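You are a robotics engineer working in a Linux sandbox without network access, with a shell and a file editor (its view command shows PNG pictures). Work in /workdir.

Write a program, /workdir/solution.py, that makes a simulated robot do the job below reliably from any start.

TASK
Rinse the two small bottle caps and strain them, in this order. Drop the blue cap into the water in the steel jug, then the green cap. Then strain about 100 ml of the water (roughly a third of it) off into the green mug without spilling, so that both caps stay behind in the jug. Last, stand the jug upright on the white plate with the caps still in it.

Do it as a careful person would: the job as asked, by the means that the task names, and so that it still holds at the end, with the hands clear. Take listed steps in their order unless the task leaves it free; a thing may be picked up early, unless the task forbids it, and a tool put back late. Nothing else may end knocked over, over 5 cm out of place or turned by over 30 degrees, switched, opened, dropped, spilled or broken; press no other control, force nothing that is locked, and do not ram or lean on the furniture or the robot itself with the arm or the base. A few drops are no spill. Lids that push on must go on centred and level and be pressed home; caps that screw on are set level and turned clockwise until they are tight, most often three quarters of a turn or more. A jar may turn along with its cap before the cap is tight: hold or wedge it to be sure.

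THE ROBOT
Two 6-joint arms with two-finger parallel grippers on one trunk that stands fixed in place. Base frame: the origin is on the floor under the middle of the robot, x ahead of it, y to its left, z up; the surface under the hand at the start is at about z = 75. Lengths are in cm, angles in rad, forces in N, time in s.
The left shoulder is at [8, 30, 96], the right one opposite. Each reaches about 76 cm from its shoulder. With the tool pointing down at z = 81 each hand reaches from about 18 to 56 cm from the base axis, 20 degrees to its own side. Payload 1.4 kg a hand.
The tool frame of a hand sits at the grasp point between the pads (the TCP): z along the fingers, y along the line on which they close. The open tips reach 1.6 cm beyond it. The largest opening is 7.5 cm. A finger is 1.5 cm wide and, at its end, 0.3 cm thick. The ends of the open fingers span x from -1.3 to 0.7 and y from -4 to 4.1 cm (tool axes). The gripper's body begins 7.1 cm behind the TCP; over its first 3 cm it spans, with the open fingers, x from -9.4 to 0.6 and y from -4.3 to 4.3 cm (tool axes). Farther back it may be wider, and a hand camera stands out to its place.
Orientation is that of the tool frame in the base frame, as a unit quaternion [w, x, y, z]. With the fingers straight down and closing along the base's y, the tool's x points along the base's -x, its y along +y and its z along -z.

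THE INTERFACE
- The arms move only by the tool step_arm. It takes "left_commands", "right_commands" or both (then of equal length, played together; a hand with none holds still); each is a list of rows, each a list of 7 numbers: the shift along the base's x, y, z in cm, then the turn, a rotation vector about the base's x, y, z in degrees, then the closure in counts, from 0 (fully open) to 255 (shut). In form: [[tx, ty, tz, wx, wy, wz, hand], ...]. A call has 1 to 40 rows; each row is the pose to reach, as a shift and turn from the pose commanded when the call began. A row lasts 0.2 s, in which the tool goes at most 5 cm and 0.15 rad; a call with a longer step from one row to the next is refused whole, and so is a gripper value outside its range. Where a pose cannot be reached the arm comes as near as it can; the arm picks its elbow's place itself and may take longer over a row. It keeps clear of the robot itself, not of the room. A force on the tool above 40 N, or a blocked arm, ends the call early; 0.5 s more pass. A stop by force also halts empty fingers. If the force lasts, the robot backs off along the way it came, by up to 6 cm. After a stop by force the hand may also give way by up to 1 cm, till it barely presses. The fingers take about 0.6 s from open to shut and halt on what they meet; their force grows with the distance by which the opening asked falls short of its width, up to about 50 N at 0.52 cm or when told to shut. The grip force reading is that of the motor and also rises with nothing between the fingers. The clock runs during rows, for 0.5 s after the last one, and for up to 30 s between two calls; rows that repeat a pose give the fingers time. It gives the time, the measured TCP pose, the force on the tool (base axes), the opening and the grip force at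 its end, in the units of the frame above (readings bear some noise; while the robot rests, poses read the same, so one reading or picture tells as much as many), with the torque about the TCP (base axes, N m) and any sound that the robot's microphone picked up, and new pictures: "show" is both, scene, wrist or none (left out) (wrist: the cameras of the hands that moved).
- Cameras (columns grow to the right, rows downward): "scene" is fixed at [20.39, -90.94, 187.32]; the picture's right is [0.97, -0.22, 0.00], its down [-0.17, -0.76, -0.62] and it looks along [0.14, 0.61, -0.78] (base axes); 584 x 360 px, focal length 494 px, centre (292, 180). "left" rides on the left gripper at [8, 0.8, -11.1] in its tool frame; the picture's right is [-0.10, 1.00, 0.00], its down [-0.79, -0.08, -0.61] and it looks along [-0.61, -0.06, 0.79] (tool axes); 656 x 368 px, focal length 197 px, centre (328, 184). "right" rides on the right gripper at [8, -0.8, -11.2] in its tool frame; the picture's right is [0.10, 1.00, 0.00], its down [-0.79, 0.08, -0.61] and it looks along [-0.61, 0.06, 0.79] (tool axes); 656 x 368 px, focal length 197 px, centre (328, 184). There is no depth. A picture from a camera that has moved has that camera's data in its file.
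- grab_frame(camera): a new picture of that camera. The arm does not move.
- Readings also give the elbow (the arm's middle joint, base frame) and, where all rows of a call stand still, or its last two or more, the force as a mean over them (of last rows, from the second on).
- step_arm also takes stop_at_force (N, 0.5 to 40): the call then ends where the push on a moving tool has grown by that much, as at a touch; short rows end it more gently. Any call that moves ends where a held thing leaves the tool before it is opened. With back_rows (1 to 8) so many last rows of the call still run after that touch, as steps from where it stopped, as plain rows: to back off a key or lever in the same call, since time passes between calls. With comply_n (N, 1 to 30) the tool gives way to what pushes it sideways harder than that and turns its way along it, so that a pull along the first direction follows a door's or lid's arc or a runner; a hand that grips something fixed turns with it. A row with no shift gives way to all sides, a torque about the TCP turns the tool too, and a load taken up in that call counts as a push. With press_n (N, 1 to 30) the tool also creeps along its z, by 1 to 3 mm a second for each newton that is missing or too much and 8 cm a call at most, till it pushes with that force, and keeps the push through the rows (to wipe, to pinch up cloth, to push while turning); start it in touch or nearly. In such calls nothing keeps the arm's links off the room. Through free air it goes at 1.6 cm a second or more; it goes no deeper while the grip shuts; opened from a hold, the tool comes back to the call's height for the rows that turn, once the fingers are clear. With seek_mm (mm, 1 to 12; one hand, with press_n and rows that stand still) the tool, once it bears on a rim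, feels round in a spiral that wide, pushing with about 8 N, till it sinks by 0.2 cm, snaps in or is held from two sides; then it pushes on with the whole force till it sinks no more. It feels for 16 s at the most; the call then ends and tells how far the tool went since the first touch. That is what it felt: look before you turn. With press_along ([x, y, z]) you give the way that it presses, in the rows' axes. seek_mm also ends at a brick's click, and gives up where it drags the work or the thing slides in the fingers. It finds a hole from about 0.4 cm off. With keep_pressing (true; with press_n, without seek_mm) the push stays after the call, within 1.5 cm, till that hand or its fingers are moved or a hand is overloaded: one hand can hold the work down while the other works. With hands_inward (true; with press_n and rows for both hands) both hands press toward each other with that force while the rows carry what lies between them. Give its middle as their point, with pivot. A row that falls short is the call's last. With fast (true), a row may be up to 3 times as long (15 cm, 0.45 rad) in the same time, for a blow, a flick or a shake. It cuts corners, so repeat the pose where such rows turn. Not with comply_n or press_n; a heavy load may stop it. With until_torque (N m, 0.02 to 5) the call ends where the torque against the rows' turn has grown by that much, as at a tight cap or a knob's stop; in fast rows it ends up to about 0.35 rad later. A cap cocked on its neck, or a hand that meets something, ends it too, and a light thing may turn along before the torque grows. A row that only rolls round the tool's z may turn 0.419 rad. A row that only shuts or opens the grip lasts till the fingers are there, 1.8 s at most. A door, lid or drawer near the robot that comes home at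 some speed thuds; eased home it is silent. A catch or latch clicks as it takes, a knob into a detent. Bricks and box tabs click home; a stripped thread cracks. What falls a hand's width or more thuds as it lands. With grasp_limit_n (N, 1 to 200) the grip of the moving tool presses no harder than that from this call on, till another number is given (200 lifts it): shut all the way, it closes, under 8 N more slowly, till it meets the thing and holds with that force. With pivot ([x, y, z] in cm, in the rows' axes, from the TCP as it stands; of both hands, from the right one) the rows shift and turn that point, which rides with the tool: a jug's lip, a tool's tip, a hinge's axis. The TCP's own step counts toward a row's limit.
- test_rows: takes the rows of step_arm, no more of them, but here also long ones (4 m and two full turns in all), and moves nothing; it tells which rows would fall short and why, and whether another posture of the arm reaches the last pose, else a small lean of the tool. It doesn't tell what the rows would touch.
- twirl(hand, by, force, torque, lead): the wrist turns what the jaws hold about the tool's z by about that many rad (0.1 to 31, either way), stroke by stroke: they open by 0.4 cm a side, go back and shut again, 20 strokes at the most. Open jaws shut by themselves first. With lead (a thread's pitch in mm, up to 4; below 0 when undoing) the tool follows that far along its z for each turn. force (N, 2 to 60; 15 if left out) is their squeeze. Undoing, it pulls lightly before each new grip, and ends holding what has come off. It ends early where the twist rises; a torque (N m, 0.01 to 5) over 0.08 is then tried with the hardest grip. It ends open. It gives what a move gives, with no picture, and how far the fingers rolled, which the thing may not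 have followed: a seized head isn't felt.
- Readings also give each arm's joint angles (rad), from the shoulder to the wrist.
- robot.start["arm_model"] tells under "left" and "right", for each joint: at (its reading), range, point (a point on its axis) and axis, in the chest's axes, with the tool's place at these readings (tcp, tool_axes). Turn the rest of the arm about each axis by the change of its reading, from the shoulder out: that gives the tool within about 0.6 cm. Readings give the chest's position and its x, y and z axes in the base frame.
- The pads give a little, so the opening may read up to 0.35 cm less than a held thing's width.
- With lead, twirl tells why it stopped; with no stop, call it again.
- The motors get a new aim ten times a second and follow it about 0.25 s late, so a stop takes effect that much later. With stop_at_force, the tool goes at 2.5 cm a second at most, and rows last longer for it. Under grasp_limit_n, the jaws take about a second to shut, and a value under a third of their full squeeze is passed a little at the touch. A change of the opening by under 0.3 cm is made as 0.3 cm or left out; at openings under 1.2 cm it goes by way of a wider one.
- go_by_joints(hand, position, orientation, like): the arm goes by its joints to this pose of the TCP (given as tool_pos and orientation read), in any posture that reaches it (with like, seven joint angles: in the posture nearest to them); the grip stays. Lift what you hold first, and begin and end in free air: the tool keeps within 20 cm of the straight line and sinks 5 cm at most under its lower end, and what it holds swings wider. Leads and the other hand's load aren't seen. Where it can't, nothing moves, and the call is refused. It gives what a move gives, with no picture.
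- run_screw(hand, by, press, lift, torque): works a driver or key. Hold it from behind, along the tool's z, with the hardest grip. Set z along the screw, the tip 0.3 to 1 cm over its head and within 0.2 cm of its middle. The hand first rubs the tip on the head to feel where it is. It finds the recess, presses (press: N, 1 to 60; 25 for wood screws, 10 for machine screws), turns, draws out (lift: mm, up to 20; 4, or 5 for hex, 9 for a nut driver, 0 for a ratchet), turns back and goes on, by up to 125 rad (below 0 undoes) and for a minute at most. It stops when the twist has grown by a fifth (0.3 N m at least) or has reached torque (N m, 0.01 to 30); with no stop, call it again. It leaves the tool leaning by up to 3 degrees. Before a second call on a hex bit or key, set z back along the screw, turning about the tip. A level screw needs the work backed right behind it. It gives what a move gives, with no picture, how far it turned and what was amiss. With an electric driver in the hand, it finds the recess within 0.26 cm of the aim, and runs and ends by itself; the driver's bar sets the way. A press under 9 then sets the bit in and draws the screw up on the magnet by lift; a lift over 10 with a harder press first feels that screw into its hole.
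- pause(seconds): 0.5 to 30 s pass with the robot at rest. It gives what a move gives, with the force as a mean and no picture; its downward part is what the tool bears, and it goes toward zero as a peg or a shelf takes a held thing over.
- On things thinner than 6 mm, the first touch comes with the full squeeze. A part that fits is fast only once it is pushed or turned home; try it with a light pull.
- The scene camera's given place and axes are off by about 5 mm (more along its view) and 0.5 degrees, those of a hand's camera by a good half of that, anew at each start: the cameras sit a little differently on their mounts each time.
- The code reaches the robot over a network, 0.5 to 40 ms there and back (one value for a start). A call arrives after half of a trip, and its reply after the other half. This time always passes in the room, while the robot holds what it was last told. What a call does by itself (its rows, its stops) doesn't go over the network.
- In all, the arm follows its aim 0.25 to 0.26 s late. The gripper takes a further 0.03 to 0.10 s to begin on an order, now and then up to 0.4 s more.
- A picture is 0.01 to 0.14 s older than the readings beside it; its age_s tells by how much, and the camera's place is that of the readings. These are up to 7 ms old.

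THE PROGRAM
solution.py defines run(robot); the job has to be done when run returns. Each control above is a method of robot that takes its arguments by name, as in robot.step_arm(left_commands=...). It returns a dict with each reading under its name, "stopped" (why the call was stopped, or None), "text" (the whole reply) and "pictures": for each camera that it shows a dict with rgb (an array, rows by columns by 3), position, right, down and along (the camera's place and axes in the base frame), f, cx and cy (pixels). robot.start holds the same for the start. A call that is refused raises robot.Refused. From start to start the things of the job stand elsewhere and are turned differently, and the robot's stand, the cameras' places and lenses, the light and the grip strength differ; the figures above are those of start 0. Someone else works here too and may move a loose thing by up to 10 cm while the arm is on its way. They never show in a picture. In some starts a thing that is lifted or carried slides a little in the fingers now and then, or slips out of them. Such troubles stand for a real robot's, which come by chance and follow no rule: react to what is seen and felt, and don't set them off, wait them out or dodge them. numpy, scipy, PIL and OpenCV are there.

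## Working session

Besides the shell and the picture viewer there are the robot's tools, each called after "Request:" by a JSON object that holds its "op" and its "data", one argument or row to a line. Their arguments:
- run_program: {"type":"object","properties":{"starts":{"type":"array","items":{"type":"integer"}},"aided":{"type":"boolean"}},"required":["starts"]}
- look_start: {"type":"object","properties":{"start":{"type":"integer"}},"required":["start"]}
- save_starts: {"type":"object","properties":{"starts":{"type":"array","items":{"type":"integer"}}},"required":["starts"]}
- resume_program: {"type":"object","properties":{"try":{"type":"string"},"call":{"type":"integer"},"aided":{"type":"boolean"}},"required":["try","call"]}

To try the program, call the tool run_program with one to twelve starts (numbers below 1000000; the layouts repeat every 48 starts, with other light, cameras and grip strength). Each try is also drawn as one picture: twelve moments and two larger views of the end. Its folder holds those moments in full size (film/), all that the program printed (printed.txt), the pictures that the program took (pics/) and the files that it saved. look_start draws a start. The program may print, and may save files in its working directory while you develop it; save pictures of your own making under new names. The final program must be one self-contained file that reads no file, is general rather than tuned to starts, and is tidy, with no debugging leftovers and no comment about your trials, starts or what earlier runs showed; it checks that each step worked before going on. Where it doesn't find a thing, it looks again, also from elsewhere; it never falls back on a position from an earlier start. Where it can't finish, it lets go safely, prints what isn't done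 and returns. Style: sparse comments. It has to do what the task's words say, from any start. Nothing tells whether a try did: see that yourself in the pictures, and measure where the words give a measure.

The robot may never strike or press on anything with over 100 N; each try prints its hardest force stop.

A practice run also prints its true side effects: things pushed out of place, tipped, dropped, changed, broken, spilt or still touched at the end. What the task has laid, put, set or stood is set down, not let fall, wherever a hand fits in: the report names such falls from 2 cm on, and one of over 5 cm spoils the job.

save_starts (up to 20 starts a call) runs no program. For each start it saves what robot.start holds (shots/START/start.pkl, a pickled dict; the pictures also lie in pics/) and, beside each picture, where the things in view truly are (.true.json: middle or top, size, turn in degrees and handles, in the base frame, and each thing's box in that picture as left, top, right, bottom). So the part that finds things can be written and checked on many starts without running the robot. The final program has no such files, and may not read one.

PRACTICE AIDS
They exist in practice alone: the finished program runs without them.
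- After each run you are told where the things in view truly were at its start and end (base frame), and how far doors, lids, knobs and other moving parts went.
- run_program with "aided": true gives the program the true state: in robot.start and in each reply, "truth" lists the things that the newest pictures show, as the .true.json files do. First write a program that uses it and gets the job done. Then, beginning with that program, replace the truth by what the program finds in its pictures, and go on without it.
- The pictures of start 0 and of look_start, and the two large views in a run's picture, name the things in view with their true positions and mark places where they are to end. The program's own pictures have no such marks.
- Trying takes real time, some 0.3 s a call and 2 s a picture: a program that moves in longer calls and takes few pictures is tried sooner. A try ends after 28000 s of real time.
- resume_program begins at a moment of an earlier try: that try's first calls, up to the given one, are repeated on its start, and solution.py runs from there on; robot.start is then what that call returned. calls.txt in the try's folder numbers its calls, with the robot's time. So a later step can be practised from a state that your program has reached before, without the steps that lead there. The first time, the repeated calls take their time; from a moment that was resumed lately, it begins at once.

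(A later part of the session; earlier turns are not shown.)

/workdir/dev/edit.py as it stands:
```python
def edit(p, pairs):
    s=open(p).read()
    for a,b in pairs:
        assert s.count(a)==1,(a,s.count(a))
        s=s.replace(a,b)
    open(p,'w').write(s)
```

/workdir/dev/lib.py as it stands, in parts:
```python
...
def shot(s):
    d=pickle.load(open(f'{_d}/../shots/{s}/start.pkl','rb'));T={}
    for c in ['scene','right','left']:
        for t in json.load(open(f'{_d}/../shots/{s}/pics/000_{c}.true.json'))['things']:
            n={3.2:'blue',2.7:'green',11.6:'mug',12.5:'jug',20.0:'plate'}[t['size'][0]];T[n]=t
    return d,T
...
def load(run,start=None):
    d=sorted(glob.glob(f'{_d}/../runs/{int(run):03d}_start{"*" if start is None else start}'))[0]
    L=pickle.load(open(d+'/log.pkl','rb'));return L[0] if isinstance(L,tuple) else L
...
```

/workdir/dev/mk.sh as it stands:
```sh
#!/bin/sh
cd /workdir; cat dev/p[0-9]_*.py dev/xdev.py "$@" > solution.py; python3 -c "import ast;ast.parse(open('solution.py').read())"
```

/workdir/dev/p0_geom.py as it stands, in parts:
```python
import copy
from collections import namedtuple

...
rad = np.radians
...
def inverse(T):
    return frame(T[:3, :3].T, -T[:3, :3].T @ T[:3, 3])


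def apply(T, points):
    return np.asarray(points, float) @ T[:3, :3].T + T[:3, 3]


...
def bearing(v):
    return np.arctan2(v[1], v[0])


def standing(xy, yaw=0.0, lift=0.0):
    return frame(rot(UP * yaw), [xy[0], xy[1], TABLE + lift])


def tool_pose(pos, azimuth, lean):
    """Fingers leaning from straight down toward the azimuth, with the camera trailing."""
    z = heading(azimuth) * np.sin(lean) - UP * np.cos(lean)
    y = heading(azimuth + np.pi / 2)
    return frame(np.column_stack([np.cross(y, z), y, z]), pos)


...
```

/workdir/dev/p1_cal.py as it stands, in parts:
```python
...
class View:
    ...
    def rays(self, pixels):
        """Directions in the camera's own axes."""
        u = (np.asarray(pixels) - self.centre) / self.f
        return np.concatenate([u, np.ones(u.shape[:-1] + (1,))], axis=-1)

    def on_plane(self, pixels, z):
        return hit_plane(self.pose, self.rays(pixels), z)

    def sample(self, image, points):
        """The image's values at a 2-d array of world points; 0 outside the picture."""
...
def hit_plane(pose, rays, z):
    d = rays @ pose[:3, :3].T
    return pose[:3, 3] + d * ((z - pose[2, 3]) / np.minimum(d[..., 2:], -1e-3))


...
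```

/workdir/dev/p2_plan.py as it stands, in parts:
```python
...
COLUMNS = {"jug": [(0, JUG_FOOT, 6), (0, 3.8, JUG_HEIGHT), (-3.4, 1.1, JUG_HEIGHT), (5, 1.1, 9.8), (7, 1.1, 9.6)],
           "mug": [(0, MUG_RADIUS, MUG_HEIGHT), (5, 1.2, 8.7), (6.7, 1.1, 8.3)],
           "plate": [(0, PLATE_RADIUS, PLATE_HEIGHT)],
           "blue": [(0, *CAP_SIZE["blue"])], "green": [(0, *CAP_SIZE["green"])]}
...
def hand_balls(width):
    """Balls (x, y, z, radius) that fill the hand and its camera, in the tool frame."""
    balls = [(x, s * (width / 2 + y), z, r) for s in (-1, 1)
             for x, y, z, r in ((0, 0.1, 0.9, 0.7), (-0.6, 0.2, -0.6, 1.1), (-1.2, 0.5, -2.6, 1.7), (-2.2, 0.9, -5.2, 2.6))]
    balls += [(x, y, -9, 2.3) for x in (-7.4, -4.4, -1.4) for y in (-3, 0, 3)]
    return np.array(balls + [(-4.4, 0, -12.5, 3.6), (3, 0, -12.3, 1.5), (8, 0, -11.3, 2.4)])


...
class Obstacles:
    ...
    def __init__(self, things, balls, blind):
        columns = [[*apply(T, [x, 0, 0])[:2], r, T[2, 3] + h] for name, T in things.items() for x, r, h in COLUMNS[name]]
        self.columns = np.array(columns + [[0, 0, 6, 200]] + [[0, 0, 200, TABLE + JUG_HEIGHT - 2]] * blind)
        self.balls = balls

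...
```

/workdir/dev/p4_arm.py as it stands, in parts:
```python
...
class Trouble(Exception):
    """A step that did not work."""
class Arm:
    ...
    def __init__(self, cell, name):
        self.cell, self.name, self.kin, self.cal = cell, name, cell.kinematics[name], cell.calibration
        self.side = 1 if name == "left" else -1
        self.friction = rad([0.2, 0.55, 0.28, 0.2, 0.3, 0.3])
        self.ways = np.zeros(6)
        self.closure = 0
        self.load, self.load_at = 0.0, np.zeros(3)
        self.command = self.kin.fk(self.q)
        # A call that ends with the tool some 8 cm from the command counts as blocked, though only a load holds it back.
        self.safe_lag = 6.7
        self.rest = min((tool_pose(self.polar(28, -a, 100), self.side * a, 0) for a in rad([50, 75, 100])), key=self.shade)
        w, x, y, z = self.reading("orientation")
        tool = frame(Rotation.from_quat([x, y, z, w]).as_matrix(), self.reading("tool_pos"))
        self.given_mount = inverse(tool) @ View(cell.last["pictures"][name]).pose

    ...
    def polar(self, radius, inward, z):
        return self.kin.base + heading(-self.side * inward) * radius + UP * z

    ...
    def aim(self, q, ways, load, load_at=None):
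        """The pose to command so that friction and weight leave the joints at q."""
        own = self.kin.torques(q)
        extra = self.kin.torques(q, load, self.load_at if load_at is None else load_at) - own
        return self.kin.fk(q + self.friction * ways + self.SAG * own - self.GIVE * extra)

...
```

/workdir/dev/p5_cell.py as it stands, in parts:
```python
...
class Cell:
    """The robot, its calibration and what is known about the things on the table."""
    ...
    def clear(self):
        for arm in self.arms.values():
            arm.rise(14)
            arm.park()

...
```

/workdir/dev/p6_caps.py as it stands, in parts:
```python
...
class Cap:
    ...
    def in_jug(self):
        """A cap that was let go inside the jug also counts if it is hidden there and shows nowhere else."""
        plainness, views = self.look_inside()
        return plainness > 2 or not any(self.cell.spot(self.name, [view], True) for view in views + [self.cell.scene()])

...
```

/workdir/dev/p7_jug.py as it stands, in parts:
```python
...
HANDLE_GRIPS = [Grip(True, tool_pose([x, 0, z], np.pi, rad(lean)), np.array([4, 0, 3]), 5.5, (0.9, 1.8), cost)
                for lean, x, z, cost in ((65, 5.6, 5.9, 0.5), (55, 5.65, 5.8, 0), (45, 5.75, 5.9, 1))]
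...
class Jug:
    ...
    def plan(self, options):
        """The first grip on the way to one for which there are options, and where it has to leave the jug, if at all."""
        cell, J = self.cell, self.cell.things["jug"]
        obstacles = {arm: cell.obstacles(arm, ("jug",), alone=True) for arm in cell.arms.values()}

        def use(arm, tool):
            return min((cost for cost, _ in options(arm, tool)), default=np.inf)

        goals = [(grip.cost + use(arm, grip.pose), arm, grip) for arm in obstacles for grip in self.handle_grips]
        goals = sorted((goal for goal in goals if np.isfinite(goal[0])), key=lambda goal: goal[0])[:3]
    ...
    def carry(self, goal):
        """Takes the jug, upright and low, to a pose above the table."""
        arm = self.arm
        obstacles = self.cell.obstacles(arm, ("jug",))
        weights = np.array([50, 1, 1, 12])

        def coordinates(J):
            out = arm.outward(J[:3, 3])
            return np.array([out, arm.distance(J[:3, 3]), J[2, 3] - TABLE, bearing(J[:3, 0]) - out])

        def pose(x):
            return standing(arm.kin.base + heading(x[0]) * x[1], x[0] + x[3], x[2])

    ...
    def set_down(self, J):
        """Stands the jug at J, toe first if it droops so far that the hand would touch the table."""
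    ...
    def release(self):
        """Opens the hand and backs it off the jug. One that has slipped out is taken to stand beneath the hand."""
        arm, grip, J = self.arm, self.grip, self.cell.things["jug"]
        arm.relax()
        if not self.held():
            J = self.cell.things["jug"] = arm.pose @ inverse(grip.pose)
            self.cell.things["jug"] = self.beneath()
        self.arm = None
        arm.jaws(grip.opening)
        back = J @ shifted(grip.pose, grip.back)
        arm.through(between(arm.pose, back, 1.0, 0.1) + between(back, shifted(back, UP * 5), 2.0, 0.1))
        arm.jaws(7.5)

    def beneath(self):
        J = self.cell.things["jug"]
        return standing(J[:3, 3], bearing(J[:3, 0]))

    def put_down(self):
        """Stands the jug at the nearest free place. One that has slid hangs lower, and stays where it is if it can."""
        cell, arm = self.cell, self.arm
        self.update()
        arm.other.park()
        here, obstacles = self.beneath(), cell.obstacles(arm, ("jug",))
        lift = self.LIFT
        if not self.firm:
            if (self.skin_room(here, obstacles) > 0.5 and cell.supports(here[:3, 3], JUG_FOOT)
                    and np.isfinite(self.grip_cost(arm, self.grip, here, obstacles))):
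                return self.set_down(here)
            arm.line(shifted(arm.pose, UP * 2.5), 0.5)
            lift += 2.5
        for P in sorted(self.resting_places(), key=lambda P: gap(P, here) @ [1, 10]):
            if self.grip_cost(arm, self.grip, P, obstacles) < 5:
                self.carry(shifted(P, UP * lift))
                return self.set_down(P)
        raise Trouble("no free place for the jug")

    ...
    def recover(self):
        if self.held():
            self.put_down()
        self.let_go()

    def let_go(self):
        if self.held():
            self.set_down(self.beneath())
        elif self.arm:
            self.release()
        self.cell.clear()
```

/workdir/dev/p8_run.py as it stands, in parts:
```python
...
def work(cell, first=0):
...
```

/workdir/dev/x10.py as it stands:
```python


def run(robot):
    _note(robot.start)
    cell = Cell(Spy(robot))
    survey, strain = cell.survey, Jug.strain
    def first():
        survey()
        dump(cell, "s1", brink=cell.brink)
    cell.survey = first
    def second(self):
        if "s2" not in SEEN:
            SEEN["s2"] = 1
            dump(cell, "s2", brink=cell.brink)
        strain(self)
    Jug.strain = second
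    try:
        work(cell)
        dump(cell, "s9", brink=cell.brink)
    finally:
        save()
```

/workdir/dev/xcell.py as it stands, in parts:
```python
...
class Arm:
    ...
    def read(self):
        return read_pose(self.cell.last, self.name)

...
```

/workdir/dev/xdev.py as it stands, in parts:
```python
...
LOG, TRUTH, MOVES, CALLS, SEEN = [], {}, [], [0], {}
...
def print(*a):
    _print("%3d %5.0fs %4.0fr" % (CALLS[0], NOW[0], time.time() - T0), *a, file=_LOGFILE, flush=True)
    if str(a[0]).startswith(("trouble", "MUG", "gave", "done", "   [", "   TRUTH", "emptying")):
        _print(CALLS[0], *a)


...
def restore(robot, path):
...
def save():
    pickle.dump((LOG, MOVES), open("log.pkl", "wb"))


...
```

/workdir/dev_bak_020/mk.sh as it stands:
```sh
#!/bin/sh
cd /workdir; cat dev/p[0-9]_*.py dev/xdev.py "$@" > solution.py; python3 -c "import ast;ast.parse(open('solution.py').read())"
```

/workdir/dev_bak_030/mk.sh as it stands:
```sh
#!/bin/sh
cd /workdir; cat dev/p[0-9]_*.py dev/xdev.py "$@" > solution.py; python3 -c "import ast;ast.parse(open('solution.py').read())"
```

```bash
cd /workdir; cat > dev/x12.py <<'E'


def run(robot):
    cell = restore(robot, "/workdir/runs/035_start32/s2.pkl")
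    L, M = pickle.load(open("/workdir/runs/035_start32/log.pkl", "rb"))
    cell.things = dict(L[58]["things"])
    CALLS[0] = 165
    arm = cell.arms["right"]
    m = [m for m in M if m["call"] == 165][0]
    arm.closure, arm.load, arm.ways = 255, 0.0, m["ways"]
    arm.command = arm.aim(arm.q, 0, 0.0)
    jug = Jug(cell)
    jug.arm, jug.grip = arm, HANDLE_GRIPS[1]
    jug.as_taken = jug.grip.pose
    try:
        jug.recover()
        work(cell, 3)
    finally:
        save()
E
dev/mk.sh dev/x12.py
```

```text
(no output)
```

Request:
{"op": "resume_program", "data": {
  "try": "035_start32",
  "call": 165,
  "aided": true
}}

```text
start 32: the program ran to its end; ended at 689 s after 160 calls; force stops 0; side effects: spilled 6 ml or g; mug was pushed out of place; something was spilt; picture: runs/036_start32/film.png
truly, at the start (base frame, cm): lid middle [39.7, 10.0, 75.6], turned -90.0 degrees; steel milk jug middle [46.1, -1.8, 80.5], turned -119.0 degrees; lid middle [33.7, -11.0, 75.5], turned -90.0 degrees; mug middle [49.5, -25.5, 79.7], turned 92.0 degrees; side plate middle [63.1, 23.1, 76.0], turned 21.0 degrees
truly, at the end (base frame, cm): steel milk jug middle [61.2, 23.0, 81.1], turned 173.0 degrees; mug middle [39.9, -21.2, 79.7], turned 111.0 degrees; side plate middle [63.1, 23.1, 76.0], turned 21.0 degrees
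166    TRUTH mug went [40.7, -20.9, 79.7] -> [39.9, -21.2, 79.7]
247 MUG 21 kept 241 sum 262
249    [ short: row 38 (row 38: joint 4 at its end (1 is at the shoulder); short by 0.6 cm and 0.017 rad) ]
275 MUG 106 kept 174 sum 281
325 done
```

```bash
cd /workdir; grep -n "TRUTH" runs/035_start32/log.txt | head -3;  sed -n 1,54p runs/035_start32/log.txt | cut -c1-170 | tail -40; cut -c1-190 runs/036_start32/log.txt | head -120
```

```text
16: 44   133s  226r    TRUTH mug went [49.5, -25.5, 79.7] -> [44.4, -22.8, 79.7]
19: 46   133s  233r    TRUTH mug went [44.4, -22.8, 79.7] -> [40.7, -20.9, 79.7]
88:165   386s 1299r    TRUTH mug went [40.7, -20.9, 79.7] -> [39.9, -21.2, 79.7]
 43   127s  212r >> Cell  study mug
 44   133s  226r    TRUTH mug went [49.5, -25.5, 79.7] -> [44.4, -22.8, 79.7]
 45   133s  228r    find [20] mug 0.03 [ 48.27 -18.91] [   3.7     5.74 -177.87]
 45   133s  228r    find [20] mug 0.01 [ 48.09 -18.83] [  3.53   5.81 -32.3 ]
 46   133s  233r    TRUTH mug went [44.4, -22.8, 79.7] -> [40.7, -20.9, 79.7]
 46   133s  233r    find [21] mug 0.65 [ 40.2  -23.45] [-0.66 -0.71 -1.41]
 46   133s  233r    ear [ -0.66  -0.71 -55.  ] votes 0.00
 48   137s  242r    find [22] mug 0.36 [ 40.09 -23.48] [-0.77 -0.74 -1.7 ]
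 48   137s  242r    ear [-0.77 -0.74  0.  ] votes 0.58
 48   137s  242r >> Cell  study plate
 51   151s  269r    find [23] plate 0.86 [63.2  22.19] [ 0.1  -0.91 -0.  ]
 52   153s  272r    off left [-0.32 -0.08 -0.6 ] 1.0 deg load 0.00
 54   158s  285r    find [24] blue 0.64 [39.44  9.14] [-0.26 -0.86  0.  ]
 54   158s  285r    find [24] green 0.83 [ 33.25 -11.67] [-0.45 -0.67  0.  ]
 54   158s  285r == dumped s1 at call 54
 55   158s  287r >> Cap blue pick
 59   166s  304r    find [27] blue 0.90 [39.52  9.3 ] [-0.18 -0.7   0.  ]
 61   169s  312r    find [28] blue 0.89 [39.51  9.21] [-0.19 -0.79  0.  ]
 63   174s  320r    shut left 3.08 15.7
 64   177s  325r >> Cap blue drop
 67   182s  340r    near [30] jug 0.92 hidden 0.00 [-0.1   0.01] [-0.29 -0.81 -1.  ]
 72   188s  362r >> Cap blue in_jug
 72   188s  362r >> Cell  study jug
 75   201s  400r    find [31] jug 0.68 [46.75 -1.26] [-0.25 -1.07 -1.  ]
 75   201s  400r    inside [31] blue 2.9 [47.6, -1.1, 76.0]
 76   201s  408r >> Cap green pick
 80   211s  441r    find [34] green 0.90 [ 33.3  -11.63] [-0.4  -0.63  0.  ]
 82   214s  451r    find [35] green 0.90 [ 33.19 -11.7 ] [-0.51 -0.7   0.  ]
 84   220s  467r    shut right 2.67 10.0
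 85   222s  475r >> Cap green drop
 88   226s  490r    near [37] jug 0.87 hidden 0.00 [-0.07  0.09] [-0.32 -0.98 -1.  ]
 93   232s  513r >> Cap green in_jug
 93   232s  513r >> Cell  study jug
 95   238s  533r    find [38] jug 0.79 [46.63 -1.08] [-0.36 -0.9  -1.42]
 95   238s  533r    inside [38] green 3.0 [47.0, -0.4, 77.2]
 95   238s  533r == dumped s2 at call 95
 95   238s  533r >> Jug  strain
 95   238s  533r >> Cell  study mug
 97   245s  560r    find [39] mug 0.40 [ 40.28 -23.38] [-0.58 -0.63 -0.33]
 97   245s  560r    ear [-0.58 -0.63  0.  ] votes 1.07
166   387s 1409r    TRUTH mug went [40.7, -20.9, 79.7] -> [39.9, -21.2, 79.7]
166   387s 1409r    relax right lead [ 0.17  0.16 -0.01] went [-0.03 -0.06  0.01] [2.9, 2.5, 0.1] true [42.4, -12.2, 80.5] yaw -154.0 tilt 0 (call 166)
170   400s 1461r >> Jug  strain
170   400s 1461r >> Cell  study mug
172   405s 1492r    find [0] mug 0.20 [ 39.89 -23.48] [-0.67 -0.56  0.55]
172   405s 1492r    find [0] mug 0.20 [ 39.91 -23.47] [-0.66 -0.54 -0.62]
173   405s 1502r    find [1] mug 0.50 [ 40.06 -23.5 ] [ -0.5   -0.57 -68.21]
173   405s 1502r    ear [ -0.5   -0.57 -76.  ] votes 0.00
175   411s 1527r    find [2] mug 0.30 [ 40.   -23.53] [-0.56 -0.6   0.21]
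175   411s 1527r    ear [-0.56 -0.6   4.  ] votes -0.01
176   411s 1534r >> Cell  study jug
178   416s 1561r    find [4] jug 0.61 [ 43.63 -12.21] [-0.44 -0.82  0.29]
180   421s 1593r    find [5] jug 0.75 [ 43.43 -12.19] [-0.63 -0.8  -0.54]
180   421s 1595r plan pour_options right rim lean 20 at -76 (array([ 44., -12.]), 140) 2.1s
180   421s 1595r >> Jug  take right
186   434s 1683r    moved? [6, 7] jug False near 0.78 hidden 0.05 [0. 0.] [-0.63 -0.8  -0.54]
188   438s 1729r    shut right 0.55 58.1
190   442s 1837r >> Jug  carry
191   442s 1843r    hang 8 seen None droop 0.0 tilt 0.1 true 8 [-0.69 -0.36 -0.38]
192   445s 1928r    off right [0.17 0.25 0.59] 0.6 deg load 0.48
195   447s 1979r    hang 9 seen None droop 0.0 tilt 0.0 true 8 [-0.19 -0.45 -0.5 ]
196   447s 1986r >> Jug  set_down
198   453s 2118r    relax right lead [-0.13 -0.2  -0.12] went [-0.04  0.08 -0.  ] [1.4, 0.7, 1.7] true [42.7, -10.5, 81.0] yaw 138.0 tilt 8 (call 198)
201   458s 2156r    after set_down true [42.5, -10.9, 80.5] yaw 140.0 tilt 0 (call 201) | believed [ 42.58 -10.81  80.5 ] yaw 140 tilt 0.0 None
202   458s 2161r >> Cell  study jug
204   462s 2186r    find [12] jug 0.76 [ 43.39 -12.8 ] [-0.53 -0.71 -1.42]
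204   462s 2188r plan pour_options right handle lean 55 at 0 None 1.8s
204   462s 2188r >> Jug  take right
211   477s 2278r    shut right 1.22 57.9
214   481s 2311r    foot 15 -1.1
214   481s 2312r >> Jug  carry
215   481s 2315r    hang 16 seen 0.0 droop 0.0 tilt 0.3 true 0 [-0.57 -0.8   0.05]
217   485s 2341r    hang 17 seen -0.1 droop 0.0 tilt 0.4 true 1 [-0.63 -0.92  0.08]
218   487s 2360r    off right [-0.48 -0.1  -0.41] 0.5 deg load 0.48
219   487s 2363r    hang 18 seen -0.1 droop 0.0 tilt 0.4 true 1 [-0.74 -0.99 -0.01]
221   490s 2386r    hang 19 seen 0.1 droop 0.0 tilt 0.5 true 0 [-0.84 -0.94  0.13]
223   492s 2421r    hang 20 seen 1.8 droop 1.8 tilt 2.6 true 3 [-0.88 -0.87  0.1 ]
225   495s 2448r    hang 21 seen 1.9 droop 1.8 tilt 0.4 true 0 [-0.86 -0.78 -0.  ]
226   495s 2452r    hang 22 seen 1.9 droop 1.8 tilt 0.4 true 0 [-0.86 -0.78 -0.  ]
227   495s 2455r    moved? [22, 23] mug False near 0.59 hidden 0.00 [0. 0.] [-0.56 -0.6   4.  ]
227   495s 2455r >> Jug  tip
227   495s 2455r tip az 50 skew -4 rise 0.0 water 338 keep 243
229   499s 2548r    hang 24 seen 2.0 droop 1.8 tilt 31.7 true 32 [-0.8  -0.78  0.01]
231   500s 2613r    hang 25 seen 2.0 droop 1.8 tilt 38.0 true 38 [-0.8  -0.86  0.04]
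232   500s 2619r    moved? [25, 26] mug False near 0.56 hidden 0.00 [0. 0.] [-0.56 -0.6   4.  ]
234   506s 2810r    hang 27 seen 1.9 droop 1.8 tilt 52.8 true 53 [-0.86 -0.84  0.09]
237   511s 3061r    hang 28 seen 2.0 droop 1.8 tilt 56.4 true 57 [-0.81 -0.88  0.13]
240   516s 3267r    hang 29 seen 2.1 droop 1.8 tilt 20.2 true 20 [-0.89 -0.8   0.06]
241   519s 3320r    off right [-0.5   0.13 -0.33] 0.7 deg load 0.48
243   520s 3335r    hang 30 seen 1.9 droop 1.8 tilt 0.3 true 0 [-0.93 -0.77 -0.06]
243   520s 3335r >> Jug  measure
245   529s 3425r    near [31] mug 0.29 hidden 0.00 [-0.2  -0.23] [-0.77 -0.84  4.  ]
245   529s 3425r    steps [31] peak 0.188 at 36 ml, from 1.0
247   533s 3470r    near [32] mug 0.31 hidden 0.00 [-0.11  0.22] [-0.67 -0.39  4.  ]
247   533s 3470r    steps [32] peak 0.223 at 10 ml, from 1.0
247   533s 3470r MUG 21 kept 241 sum 262
248   533s 3490r plan pour_options right handle lean 55 at 0 None 1.6s
249   545s 3559r    [ short: row 38 (row 38: joint 4 at its end (1 is at the shoulder); short by 0.6 cm and 0.017 rad) ]
249   545s 3559r >> Jug  carry
250   545s 3562r    hang 34 seen 1.9 droop 1.8 tilt 0.2 true 0 [-0.92 -0.86  0.02]
251   545s 3565r    hang 35 seen 1.9 droop 1.8 tilt 0.2 true 0 [-0.92 -0.86  0.02]
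252   545s 3568r    moved? [35, 36] mug False near 0.58 hidden 0.00 [0. 0.] [-0.56 -0.6   4.  ]
252   545s 3568r >> Jug  tip
252   545s 3568r tip az 50 skew -4 rise 0.0 water 241 keep 175
254   550s 3657r    hang 37 seen 2.1 droop 1.8 tilt 43.2 true 43 [-0.77 -0.86  0.07]
256   551s 3703r    hang 38 seen 2.0 droop 1.8 tilt 49.5 true 50 [-0.88 -0.95  0.08]
257   551s 3707r    moved? [38, 39] mug False near 0.56 hidden 0.00 [0. 0.] [-0.56 -0.6   4.  ]
259   556s 3842r    hang 40 seen 2.0 droop 1.8 tilt 60.7 true 61 [-0.88 -0.88  0.11]
266   564s 4117r    hang 41 seen 1.9 droop 1.8 tilt 63.7 true 64 [-0.89 -0.89  0.09]
269   570s 4278r    hang 42 seen 2.1 droop 1.8 tilt 19.8 true 20 [-0.89 -0.87  0.08]
271   573s 4323r    hang 43 seen 6.7 droop 6.7 tilt 5.0 true 5 [-0.92 -0.92  0.06]
271   573s 4323r >> Jug  measure
273   582s 4395r    near [44] mug 0.30 hidden 0.00 [-0.02 -0.08] [-0.58 -0.68  4.  ]
273   582s 4395r    steps [44] peak 0.183 at 117 ml, from 1.0
275   587s 4439r    near [45] mug 0.35 hidden 0.00 [-0.2   0.17] [-0.77 -0.43  4.  ]
275   587s 4439r    steps [45] peak 0.248 at 95 ml, from 1.0
275   587s 4439r MUG 106 kept 174 sum 281
275   587s 4439r about 106 ml are in the mug
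275   587s 4439r >> Jug  serve
276   587s 4456r plan plate_options right handle lean 55 at 0 (array([ 44., -12.]), 140) 0.8s
277   597s 4516r >> Jug  carry
278   597s 4518r    hang 47 seen 6.7 droop 6.7 tilt 4.9 true 5 [-0.87 -0.89  0.06]
280   602s 4556r    hang 48 seen 6.6 droop 6.7 tilt 0.8 true 1 [-0.85 -1.01  0.1 ]
282   605s 4578r    hang 49 seen 6.6 droop 6.7 tilt 1.0 true 1 [-0.91 -1.02  0.04]
283   607s 4600r    off right [0.14 0.14 0.16] 1.7 deg load 0.48
284   607s 4603r    hang 50 seen 6.4 droop 6.7 tilt 1.6 true 2 [-0.79 -1.03  0.  ]
286   610s 4630r    hang 51 seen 6.5 droop 6.7 tilt 1.3 true 1 [-0.72 -0.85  0.03]
288   612s 4656r    hang 52 seen 6.6 droop 6.7 tilt 1.0 true 1 [-0.72 -0.88 -0.09]
289   612s 4660r >> Jug  set_down
291   618s 4712r    relax right lead [-0.22 -0.   -0.11] went [0.12 0.01 0.05] [-0.2, -0.6, 2.4] true [43.2, -9.9, 80.5] yaw 141.0 tilt 0 (call 291)
294   624s 4741r    after set_down true [43.2, -9.9, 80.5] yaw 141.0 tilt 0 (call 294) | believed [ 42.58 -10.81  80.5 ] yaw 140 tilt 0.0 None
295   624s 4745r >> Cell  study jug
298   635s 4789r    find [55] jug 0.79 [ 44.09 -11.89] [-0.55 -0.83 -0.71]
298   635s 4790r plan plate_options left handle lean 55 at 0 None 0.4s
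299   644s 4822r >> Jug  take left
308   660s 4897r    shut left 1.2 58.2
310   664s 4926r    foot 58 -0.4
310   664s 4926r >> Jug  carry
311   664s 4930r    hang 59 seen -0.0 droop 0.0 tilt 0.8 true 1 [-0.72 -0.72 -0.18]
313   666s 4951r    hang 60 seen -0.0 droop 0.0 tilt 0.1 true 0 [-0.53 -0.96 -0.08]
315   669s 4970r    hang 61 seen -0.0 droop 0.0 tilt 0.2 true 0 [-0.23 -0.83 -0.15]
317   671s 4991r    hang 62 seen -0.0 droop 0.0 tilt 0.1 true 0 [-0.06 -0.76 -0.14]
318   671s 4993r >> Jug  set_down
320   678s 5046r    relax left lead [0.21 0.13 0.23] went [-0.01 -0.09 -0.  ] [-0.3, 1.3, 3.2] true [61.2, 23.0, 81.1] yaw 173.0 tilt 0 (call 320)
323   683s 5075r    after set_down true [61.2, 23.0, 81.1] yaw 173.0 tilt 0 (call 323) | believed [61.37 22.44 81.1 ] yaw 172 tilt 0.0 None
325   689s 5108r    find [64] jug 0.87 [62.88 21.51] [-0.15 -1.26 -1.87]
325   689s 5108r done
```

View /workdir/runs/036_start32/film.png

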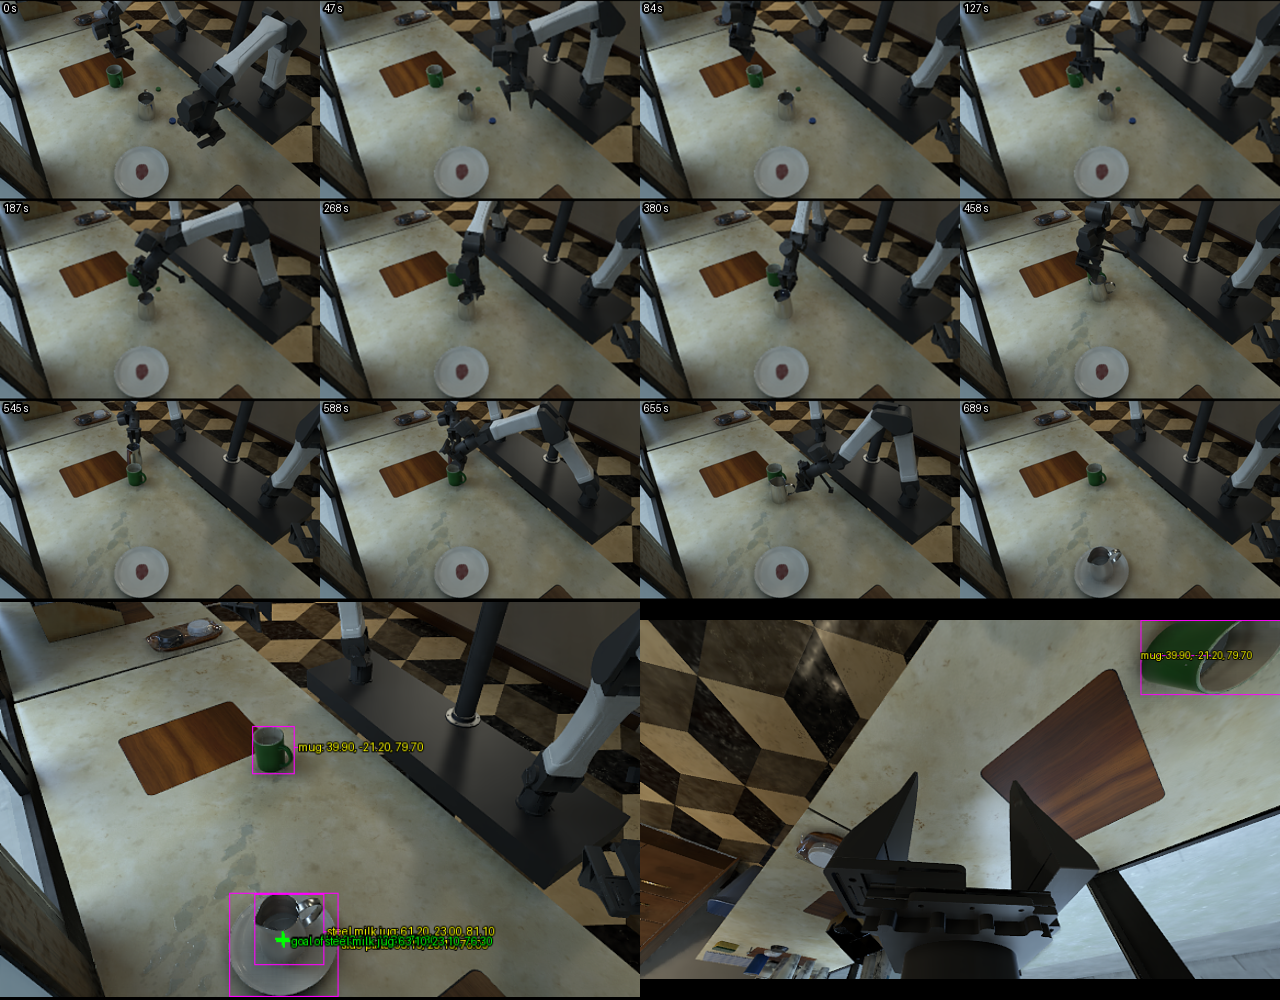

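```bash
cd /workdir; sed -i 's/weights = np.array(\[50, 1, 1, 12\])/weights = np.array([50, 1, 2, 12])/' dev/p7_jug.py; grep -n "weights = " dev/p7_jug.py; dev/mk.sh dev/x10.py; python - <<'E'
import sys;sys.path.insert(0,'dev')
from lib import *
class R: pass
for s in (0,21,28,35,8,1):
    r=R(); r.start=shot(s)[0]; c=Cell(r); print(s,[a.rest[:3,3] for a in c.arms.values()])
E
```

```text
216:        weights = np.array([50, 1, 2, 12])
0 [array([ 23.99,  51.45, 100.  ]), array([ 13.24, -57.05, 100.  ])]
21 [array([  1.16,  57.57, 100.  ]), array([ 24.02, -51.45, 100.  ])]
28 [array([  1.12,  57.57, 100.  ]), array([ 23.98, -51.45, 100.  ])]
35 [array([  1.12,  57.58, 100.  ]), array([ 23.98, -51.44, 100.  ])]
8 [array([ 23.98,  51.43, 100.  ]), array([ 23.98, -51.47, 100.  ])]
1 [array([ 24.  ,  51.45, 100.  ]), array([ 24.  , -51.45, 100.  ])]
```

Request:
{"op": "run_program", "data": {
  "starts": [28,35,21,32,48,49,50,51,52,53,54,55],
  "aided": true
}}

```text
start 28: the program ran to its end; ended at 536 s after 246 calls; force stops 0; side effects: none; picture: runs/037_start28/film.png
truly, at the start (base frame, cm): lid middle [40.5, 15.0, 75.6], turned -90.0 degrees; steel milk jug middle [50.0, -0.7, 80.5], turned 56.0 degrees; lid middle [34.5, -6.0, 75.5], turned -90.0 degrees; mug middle [54.5, -18.1, 79.7], turned 75.0 degrees; side plate middle [62.6, 30.6, 76.0], turned -172.0 degrees
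truly, at the end (base frame, cm): steel milk jug middle [60.5, 30.4, 81.1], turned 180.0 degrees; mug middle [60.7, -22.0, 79.7], turned 76.0 degrees; side plate middle [62.6, 30.6, 76.0], turned -172.0 degrees
61    TRUTH mug went [54.5, -18.1, 79.7] -> [59.7, -21.4, 79.7]
63    TRUTH mug went [59.7, -21.4, 79.7] -> [60.7, -22.0, 79.7]
166 MUG 53 kept 246 sum 299
196 MUG 96 kept 205 sum 301
246 done

start 35: the program ran to its end; ended at 855 s after 400 calls; force stops 0; side effects: none; picture: runs/037_start35/film.png
truly, at the start (base frame, cm): lid middle [37.0, 23.1, 75.6], turned -90.0 degrees; steel milk jug middle [43.7, 8.3, 80.5], turned 130.0 degrees; lid middle [31.0, 2.1, 75.5], turned -90.0 degrees; mug middle [49.3, -11.0, 79.7], turned 35.0 degrees; side plate middle [63.1, 30.8, 76.0], turned -102.0 degrees
truly, at the end (base frame, cm): steel milk jug middle [61.4, 30.8, 81.1], turned -180.0 degrees; mug middle [49.3, -11.0, 79.7], turned 35.0 degrees; side plate middle [63.1, 30.8, 76.0], turned -102.0 degrees
133 trouble: the jug slid as it was lifted
164 trouble: the jug slid as it was lifted
228 MUG 36 kept 243 sum 279
247 trouble: the jug has slid in the fingers
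265 MUG 57 kept 243 sum 300
323 MUG 78 kept 204 sum 282
353 MUG 93 kept 189 sum 282
400 done

start 21: the program ran to its end; ended at 673 s after 332 calls; force stops 0; side effects: none; picture: runs/037_start21/film.png
truly, at the start (base frame, cm): lid middle [37.0, 15.8, 75.6], turned -90.0 degrees; steel milk jug middle [40.4, -12.4, 80.5], turned 173.0 degrees; lid middle [31.0, -5.2, 75.5], turned -90.0 degrees; mug middle [48.8, -28.0, 79.7], turned -69.0 degrees; side plate middle [55.6, 33.1, 76.0], turned -91.0 degrees
truly, at the end (base frame, cm): steel milk jug middle [54.0, 33.3, 81.1], turned -176.0 degrees; mug middle [48.8, -28.0, 79.7], turned -69.0 degrees; side plate middle [55.6, 33.1, 76.0], turned -91.0 degrees
143 trouble: the jug slid as it was lifted
196 MUG 44 kept 243 sum 287
234 trouble: the jug slid as it was lifted
297 MUG 103 kept 196 sum 300
332 done

start 32: the program ran to its end; ended at 461 s after 230 calls; force stops 0; side effects: none; picture: runs/037_start32/film.png
truly, at the start (base frame, cm): lid middle [39.7, 10.0, 75.6], turned -90.0 degrees; steel milk jug middle [46.1, -1.8, 80.5], turned -119.0 degrees; lid middle [33.7, -11.0, 75.5], turned -90.0 degrees; mug middle [49.5, -25.5, 79.7], turned 92.0 degrees; side plate middle [63.1, 23.1, 76.0], turned 21.0 degrees
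truly, at the end (base frame, cm): steel milk jug middle [60.7, 23.1, 81.1], turned 172.0 degrees; mug middle [49.5, -25.5, 79.7], turned 92.0 degrees; side plate middle [63.1, 23.1, 76.0], turned 21.0 degrees
142 MUG 44 kept 244 sum 288
198 MUG 103 kept 194 sum 298
230 done

start 48: the program ran to its end; ended at 501 s after 252 calls; force stops 0; side effects: none; picture: runs/037_start48/film.png
truly, at the start (base frame, cm): lid middle [32.0, -9.8, 75.6], turned -90.0 degrees; steel milk jug middle [37.1, -21.9, 80.5], turned -165.0 degrees; lid middle [26.0, -30.8, 75.5], turned -90.0 degrees; mug middle [43.5, -43.0, 79.7], turned -159.0 degrees; side plate middle [66.4, -1.0, 76.0], turned -140.0 degrees
truly, at the end (base frame, cm): steel milk jug middle [65.1, -0.1, 81.1], turned 152.0 degrees; mug middle [43.5, -43.0, 79.7], turned -159.0 degrees; side plate middle [66.4, -1.0, 76.0], turned -140.0 degrees
167 MUG 42 kept 243 sum 286
223 MUG 101 kept 197 sum 298
252 done

start 49: the program ran to its end; ended at 404 s after 197 calls; force stops 0; side effects: none; picture: runs/037_start49/film.png
truly, at the start (base frame, cm): lid middle [32.0, 4.0, 75.6], turned -90.0 degrees; steel milk jug middle [39.2, -6.4, 80.5], turned -102.0 degrees; lid middle [26.0, -17.0, 75.5], turned -90.0 degrees; mug middle [45.1, -28.8, 79.7], turned 120.0 degrees; side plate middle [60.8, 2.0, 76.0], turned -90.0 degrees
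truly, at the end (base frame, cm): steel milk jug middle [59.4, 1.4, 81.1], turned -149.0 degrees; mug middle [45.1, -28.8, 79.7], turned 120.0 degrees; side plate middle [60.8, 2.0, 76.0], turned -90.0 degrees
138 MUG 54 kept 245 sum 299
169 MUG 93 kept 206 sum 299
197 done

start 50: the program ran to its end; ended at 748 s after 346 calls; force stops 0; side effects: none; picture: runs/037_start50/film.png
truly, at the start (base frame, cm): lid middle [42.0, 28.9, 75.6], turned -90.0 degrees; steel milk jug middle [51.9, 13.6, 80.5], turned -90.0 degrees; lid middle [36.0, 7.9, 75.5], turned -90.0 degrees; mug middle [55.6, -11.6, 79.7], turned -133.0 degrees; side plate middle [68.9, 41.2, 76.0], turned -89.0 degrees
truly, at the end (base frame, cm): steel milk jug middle [67.1, 40.9, 81.1], turned -170.0 degrees; mug middle [55.6, -11.6, 79.7], turned -133.0 degrees; side plate middle [68.9, 41.2, 76.0], turned -89.0 degrees
137 trouble: the jug slid as it was lifted
163 trouble: the jug slid as it was lifted
192 trouble: the jug slid as it was lifted
245 MUG 31 kept 245 sum 275
289 MUG 99 kept 187 sum 285
346 done

start 51: the program ran to its end; ended at 516 s after 261 calls; force stops 0; side effects: none; picture: runs/037_start51/film.png
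truly, at the start (base frame, cm): lid middle [48.0, 15.0, 75.6], turned -90.0 degrees; steel milk jug middle [54.9, -2.9, 80.5], turned -91.0 degrees; lid middle [42.0, -6.0, 75.5], turned -90.0 degrees; mug middle [58.3, -21.3, 79.7], turned -120.0 degrees; side plate middle [74.4, 14.2, 76.0], turned 65.0 degrees
truly, at the end (base frame, cm): steel milk jug middle [72.9, 14.7, 81.1], turned 168.0 degrees; mug middle [58.3, -21.3, 79.7], turned -120.0 degrees; side plate middle [74.4, 14.2, 76.0], turned 65.0 degrees
175 MUG 36 kept 243 sum 279
231 MUG 90 kept 192 sum 283
261 done

start 52: the program ran to its end; ended at 434 s after 214 calls; force stops 0; side effects: none; picture: runs/037_start52/film.png
truly, at the start (base frame, cm): lid middle [37.0, 2.0, 75.6], turned -90.0 degrees; steel milk jug middle [45.6, -12.2, 80.5], turned -28.0 degrees; lid middle [31.0, -19.0, 75.5], turned -90.0 degrees; mug middle [50.6, -29.5, 79.7], turned 75.0 degrees; side plate middle [67.1, 0.7, 76.0], turned -162.0 degrees
truly, at the end (base frame, cm): steel milk jug middle [65.5, -0.1, 81.1], turned -153.0 degrees; mug middle [50.6, -29.5, 79.7], turned 76.0 degrees; side plate middle [67.1, 0.7, 76.0], turned -162.0 degrees
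160 MUG 55 kept 242 sum 296
190 MUG 102 kept 200 sum 302
214 done

start 53: the program ran to its end; ended at 504 s after 244 calls; force stops 0; side effects: none; picture: runs/037_start53/film.png
truly, at the start (base frame, cm): lid middle [32.0, 6.1, 75.6], turned -90.0 degrees; steel milk jug middle [38.3, -6.8, 80.5], turned 172.0 degrees; lid middle [26.0, -14.9, 75.5], turned -90.0 degrees; mug middle [44.9, -29.4, 79.7], turned -155.0 degrees; side plate middle [66.3, 6.5, 76.0], turned -57.0 degrees
truly, at the end (base frame, cm): steel milk jug middle [65.1, 5.9, 81.1], turned -149.0 degrees; mug middle [44.9, -29.4, 79.7], turned -155.0 degrees; side plate middle [66.3, 6.5, 76.0], turned -57.0 degrees
135 trouble: the jug has slid in the fingers
189 MUG 46 kept 244 sum 289
219 MUG 98 kept 199 sum 297
244 done

start 54: the program ran to its end; ended at 451 s after 208 calls; force stops 0; side effects: none; picture: runs/037_start54/film.png
truly, at the start (base frame, cm): lid middle [37.0, 19.1, 75.6], turned -90.0 degrees; steel milk jug middle [42.5, 4.1, 80.5], turned -153.0 degrees; lid middle [31.0, -1.9, 75.5], turned -90.0 degrees; mug middle [50.0, -16.6, 79.7], turned -89.0 degrees; side plate middle [58.4, 37.9, 76.0], turned -142.0 degrees
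truly, at the end (base frame, cm): steel milk jug middle [56.6, 37.6, 81.1], turned -172.0 degrees; mug middle [50.0, -16.6, 79.7], turned -89.0 degrees; side plate middle [58.4, 37.9, 76.0], turned -142.0 degrees
136 MUG 46 kept 241 sum 287
163 MUG 94 kept 198 sum 291
208 done

start 55: the program ran to its end; ended at 540 s after 279 calls; force stops 0; side effects: none; picture: runs/037_start55/film.png
truly, at the start (base frame, cm): lid middle [37.0, 3.1, 75.6], turned -90.0 degrees; steel milk jug middle [49.2, -10.9, 80.5], turned 26.0 degrees; lid middle [31.0, -17.9, 75.5], turned -90.0 degrees; mug middle [54.9, -33.5, 79.7], turned -15.0 degrees; side plate middle [67.1, 12.7, 76.0], turned -7.0 degrees
truly, at the end (base frame, cm): steel milk jug middle [66.0, 12.0, 81.1], turned -145.0 degrees; mug middle [54.9, -33.5, 79.7], turned -15.0 degrees; side plate middle [67.1, 12.7, 76.0], turned -7.0 degrees
173 MUG 51 kept 242 sum 293
215 MUG 83 kept 200 sum 283
258 MUG 109 kept 185 sum 294
279 done
```

```bash
cd /workdir; cp -r dev dev_bak_037; grep -l "TRUTH plate" runs/*/log.txt runs/*/printed.txt | head; echo; grep -h "went" runs/037_*/log.txt | grep TRUTH | head; for f in runs/037_*/log.txt; do echo $f $(tail -1 $f) $(grep -c "not located" $f) $(grep -c "moved?.*True" $f) "| inside" $(grep "   inside" $f | awk '{print $7}'); done; grep -h "moved?.*True" runs/037_*/log.txt | cut -c1-150; grep -h "short" runs/037_*/log.txt | cut -c1-170
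```

```text
 61   181s  600r    TRUTH mug went [54.5, -18.1, 79.7] -> [59.7, -21.4, 79.7]
 63   181s  617r    TRUTH mug went [59.7, -21.4, 79.7] -> [60.7, -22.0, 79.7]
runs/037_start21/log.txt 332 673s 5754r == dumped s9 at call 332 0 0 | inside 5.5 1.8 2.1
runs/037_start28/log.txt 246 536s 5254r == dumped s9 at call 246 0 1 | inside 3.0 1.0 1.3
runs/037_start32/log.txt 230 460s 4182r == dumped s9 at call 230 0 0 | inside 2.6 3.3
runs/037_start35/log.txt 400 855s 6714r == dumped s9 at call 400 0 0 | inside 4.9 2.5
runs/037_start48/log.txt 252 501s 4695r == dumped s9 at call 252 1 0 | inside 3.1 1.4 1.6
runs/037_start49/log.txt 197 404s 3775r == dumped s9 at call 197 0 0 | inside 3.8 5.6
runs/037_start50/log.txt 346 748s 5637r == dumped s9 at call 346 0 0 | inside 4.4 5.8
runs/037_start51/log.txt 261 516s 4677r == dumped s9 at call 261 0 0 | inside 3.4 0.9 1.4
runs/037_start52/log.txt 214 434s 4420r == dumped s9 at call 214 0 0 | inside 4.2 5.7
runs/037_start53/log.txt 244 504s 4757r == dumped s9 at call 244 0 0 | inside 2.5 3.2
runs/037_start54/log.txt 208 451s 3814r == dumped s9 at call 208 0 0 | inside 2.8 1.1 2.5
runs/037_start55/log.txt 279 540s 5382r == dumped s9 at call 279 0 0 | inside 3.0 1.1 1.3
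 63   181s  618r    moved? [26] mug True near 0.03 hidden 0.31 [ 6.38 -4.19] [-0.49 -1.17 -1.  ]
```

```bash
cd /workdir; cat dev/p[0-9]_*.py > /tmp/clean.py; python - <<'E'
import ast,re,collections
src=open('/tmp/clean.py').read()
t=ast.parse(src)
names=collections.Counter(re.findall(r'[A-Za-z_]\w*',src))
for n in ast.walk(t):
    if isinstance(n,(ast.FunctionDef,ast.ClassDef)) and names[n.name]<2: print('unused def',n.name)
    if isinstance(n,ast.Name) and isinstance(n.ctx,ast.Store) and names[n.id]<2: print('unused name',n.id,n.lineno)
    if isinstance(n,ast.Attribute) and isinstance(n.ctx,ast.Store) and names[n.attr]<2: print('unused attr',n.attr)
    if isinstance(n,ast.alias) and names[(n.asname or n.name)]<2: print('unused import',n.name)
for f in ast.walk(t):
    if isinstance(f,ast.FunctionDef):
        loads={n.id for n in ast.walk(f) if isinstance(n,ast.Name) and isinstance(n.ctx,ast.Load)}
        st={n.id for n in ast.walk(f) if isinstance(n,ast.Name) and isinstance(n.ctx,ast.Store)}|{a.arg for a in f.args.args}
        u=st-loads-{'_','self'}
        if u: print(f.name,u)
for i,l in enumerate(src.split('\n'),1):
    if len(l)>120: print(i,len(l),l[:60])
print(len(src.split('\n')))
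E
grep -n "#" /tmp/clean.py
```

```text
unused def run
unused def on_plane
mug_edges {'name'}
plate_edges {'eyes', 'name'}
jug_edges {'eyes', 'name'}
519 124              for x, y, z, r in ((0, 0.1, 0.9, 0.7), (-0.6, 0
547 121         columns = [[*apply(T, [x, 0, 0])[:2], r, T[2, 3] + h
837 123         self.rest = min((tool_pose(self.polar(28, -a, 100), 
1496 121         """The first grip on the way to one for which there 
1894
15:# ---------------------------------------------------------------- geometry
196:# ---------------------------------------------------------------- cameras and self-calibration
398:    # Per arm: joint offsets, camera shift and turn, shift and tilt of the arm's foot.
400:    # The scene camera's shift and turn, further flex, and the two arms.
463:# ---------------------------------------------------------------- shapes and free paths
470:# The jug's and the mug's own x points to the handle.
477:# Upright cylinders that enclose each thing: offset along its x, radius, height.
601:# ---------------------------------------------------------------- finding things
603:# An edge is (feature, full contrast, weight, points, outward directions), in the thing's own frame and as seen from
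604:# the given eyes. The feature is higher inside it. With a negative contrast it is higher outside or on the edge itself;
605:# with a tuple, on either side.
740:    # The foot is bevelled, and only its outer side looks the same in any light.
814:# ---------------------------------------------------------------- arms
823:    # How far the joints yield (rad per N m) to the arm's own weight and to a load.
835:        # A call that ends with the tool some 8 cm from the command counts as blocked, though only a load holds it back.
945:            # Friction is left to bear its share.
948:        # What a joint misses its goal by after turning back tells its friction, and best so in a short move.
1083:# ---------------------------------------------------------------- the workplace
1087:    # Radius, inward angle, height, azimuth from the radius and lean of the poses that calibrate an arm.
1092:    # The table's near edge may face any of these ways.
1116:            # From some sides the mug hides its handle, so the pictures of it are pooled.
1250:# ---------------------------------------------------------------- the caps
1291:                    # A leaning finger meets the cap with the lower corner of its tip.
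1402:# ---------------------------------------------------------------- the jug
1404:# The tool's pose and the way back from it in the jug's frame, the opening to come in with and the range that it reads
1405:# when shut, and a cost.
1407:# Only a pinch on the handle's edges can pour. A pinch on the rim turns the jug when its handle cannot be reached.
1429:    # Millilitres. Only too little can be put right, so the first pour assumes a well filled jug.
1439:    # ------------------------------------------------------------ choosing grips
1464:        # Skew lengthens the reach, but it drips and changes how much stays behind, so later pours keep to it.
1529:    # ------------------------------------------------------------ handling
1730:    # ------------------------------------------------------------ water
1814:                # A mug that seems empty after a pour may hold a little.
1857:# ---------------------------------------------------------------- the job
```

```bash
cd /workdir; cat > /tmp/e.py <<'E'
import sys;sys.path.insert(0,'dev')
from edit import edit
edit('dev/p0_geom.py',[
('''import copy
from collections''','''"""Drops two caps into the jug, strains 100 ml off into the mug and stands the jug on the plate."""
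import copy
from collections'''),
('''def tool_pose(pos''','''def beneath(T):
    return standing(T[:3, 3], bearing(T[:3, 0]))


def tool_pose(pos'''),
])
import re
s=open('dev/p0_geom.py').read()+open('dev/p1_cal.py').read()
f='dev/p0_geom.py' if 'def on_plane' in open('dev/p0_geom.py').read() else 'dev/p1_cal.py'
edit(f,[('''    def on_plane(self, pixels, z):
        return hit_plane(self.pose, self.rays(pixels), z)

''','')])
edit('dev/p2_plan.py',[
('''    balls = [(x, s * (width / 2 + y), z, r) for s in (-1, 1)
             for x, y, z, r in ((0, 0.1, 0.9, 0.7), (-0.6, 0.2, -0.6, 1.1), (-1.2, 0.5, -2.6, 1.7), (-2.2, 0.9, -5.2, 2.6))]
''','''    finger = [(0, 0.1, 0.9, 0.7), (-0.6, 0.2, -0.6, 1.1), (-1.2, 0.5, -2.6, 1.7), (-2.2, 0.9, -5.2, 2.6)]
    balls = [(x, s * (width / 2 + y), z, r) for s in (-1, 1) for x, y, z, r in finger]
'''),
('''        columns = [[*apply(T, [x, 0, 0])[:2], r, T[2, 3] + h] for name, T in things.items() for x, r, h in COLUMNS[name]]
''','''        columns = [[*apply(T, [x, 0, 0])[:2], r, T[2, 3] + h]
                   for name, T in things.items() for x, r, h in COLUMNS[name]]
'''),
])
edit('dev/p4_arm.py',[
('''        self.rest = min((tool_pose(self.polar(28, -a, 100), self.side * a, 0) for a in rad([50, 75, 100])), key=self.shade)
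''','''        aside = [tool_pose(self.polar(28, -angle, 100), self.side * angle, 0) for angle in rad([50, 75, 100])]
        self.rest = min(aside, key=self.shade)
'''),
])
edit('dev/p7_jug.py',[
('''        """The first grip on the way to one for which there are options, and where it has to leave the jug, if at all."""''',
 '''        """The first grip on the way to one that has options, and where it has to leave the jug, if at all."""'''),
('''            J = self.cell.things["jug"] = arm.pose @ inverse(grip.pose)
            self.cell.things["jug"] = self.beneath()
''','''            J = arm.pose @ inverse(grip.pose)
            self.cell.things["jug"] = beneath(J)
'''),
('''    def beneath(self):
        J = self.cell.things["jug"]
        return standing(J[:3, 3], bearing(J[:3, 0]))

''',''),
('''here, obstacles = self.beneath(), cell''','''here, obstacles = beneath(cell.things["jug"]), cell'''),
('''self.set_down(self.beneath())''','''self.set_down(beneath(self.cell.things["jug"]))'''),
])
open('dev/p8_run.py','w').write('''

# ---------------------------------------------------------------- the job

def attempt(step):
    """Runs a step and gives what went wrong, if anything."""
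    try:
        step()
    except Exception as trouble:
        print(f"trouble: {trouble}")
        return trouble
    return None


def persist(step, recover, tries):
    """Repeats a step till it works. Gives the last trouble if it never does."""
    for _ in range(tries):
        trouble = attempt(step)
        if trouble is None:
            break
        attempt(recover)
    return trouble


def run(robot):
    cell = Cell(robot)
    blue, green, jug = Cap(cell, "blue"), Cap(cell, "green"), Jug(cell)

    def finish():
        for cap in (blue, green):
            if not cap.in_jug():
                raise Trouble(f"the {cap.name} cap has left the jug")
        cell.clear()

    steps = [("find the jug, the mug and the plate", cell.survey, cell.clear, cell.clear),
             ("drop the blue cap into the jug", blue.rinse, blue.recover, blue.let_go),
             ("drop the green cap into the jug", green.rinse, green.recover, green.let_go),
             ("strain 100 ml into the mug", jug.strain, jug.recover, jug.let_go),
             ("stand the jug on the plate", jug.serve, jug.recover, jug.let_go),
             ("see that both caps are still in the jug", finish, cell.clear, cell.clear)]
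    for i, (_, step, recover, let_go) in enumerate(steps):
        trouble = persist(step, recover, 9)
        if trouble:
            persist(let_go, recover, 2)
            print(f"gave up ({trouble}); not done: " + ", ".join(what for what, *_ in steps[i:]))
            return
    print("done")
''')
E
python /tmp/e.py; grep -n "\.rays(" dev/p[0-9]_*.py; grep -n "beneath" dev/p[0-9]_*.py
```

```text
dev/p0_geom.py:90:def beneath(T):
dev/p7_jug.py:275:        """Opens the hand and backs it off the jug. One that has slipped out is taken to stand beneath the hand."""
dev/p7_jug.py:280:            self.cell.things["jug"] = beneath(J)
dev/p7_jug.py:292:        here, obstacles = beneath(cell.things["jug"]), cell.obstacles(arm, ("jug",))
dev/p7_jug.py:448:            self.set_down(beneath(self.cell.things["jug"]))
```

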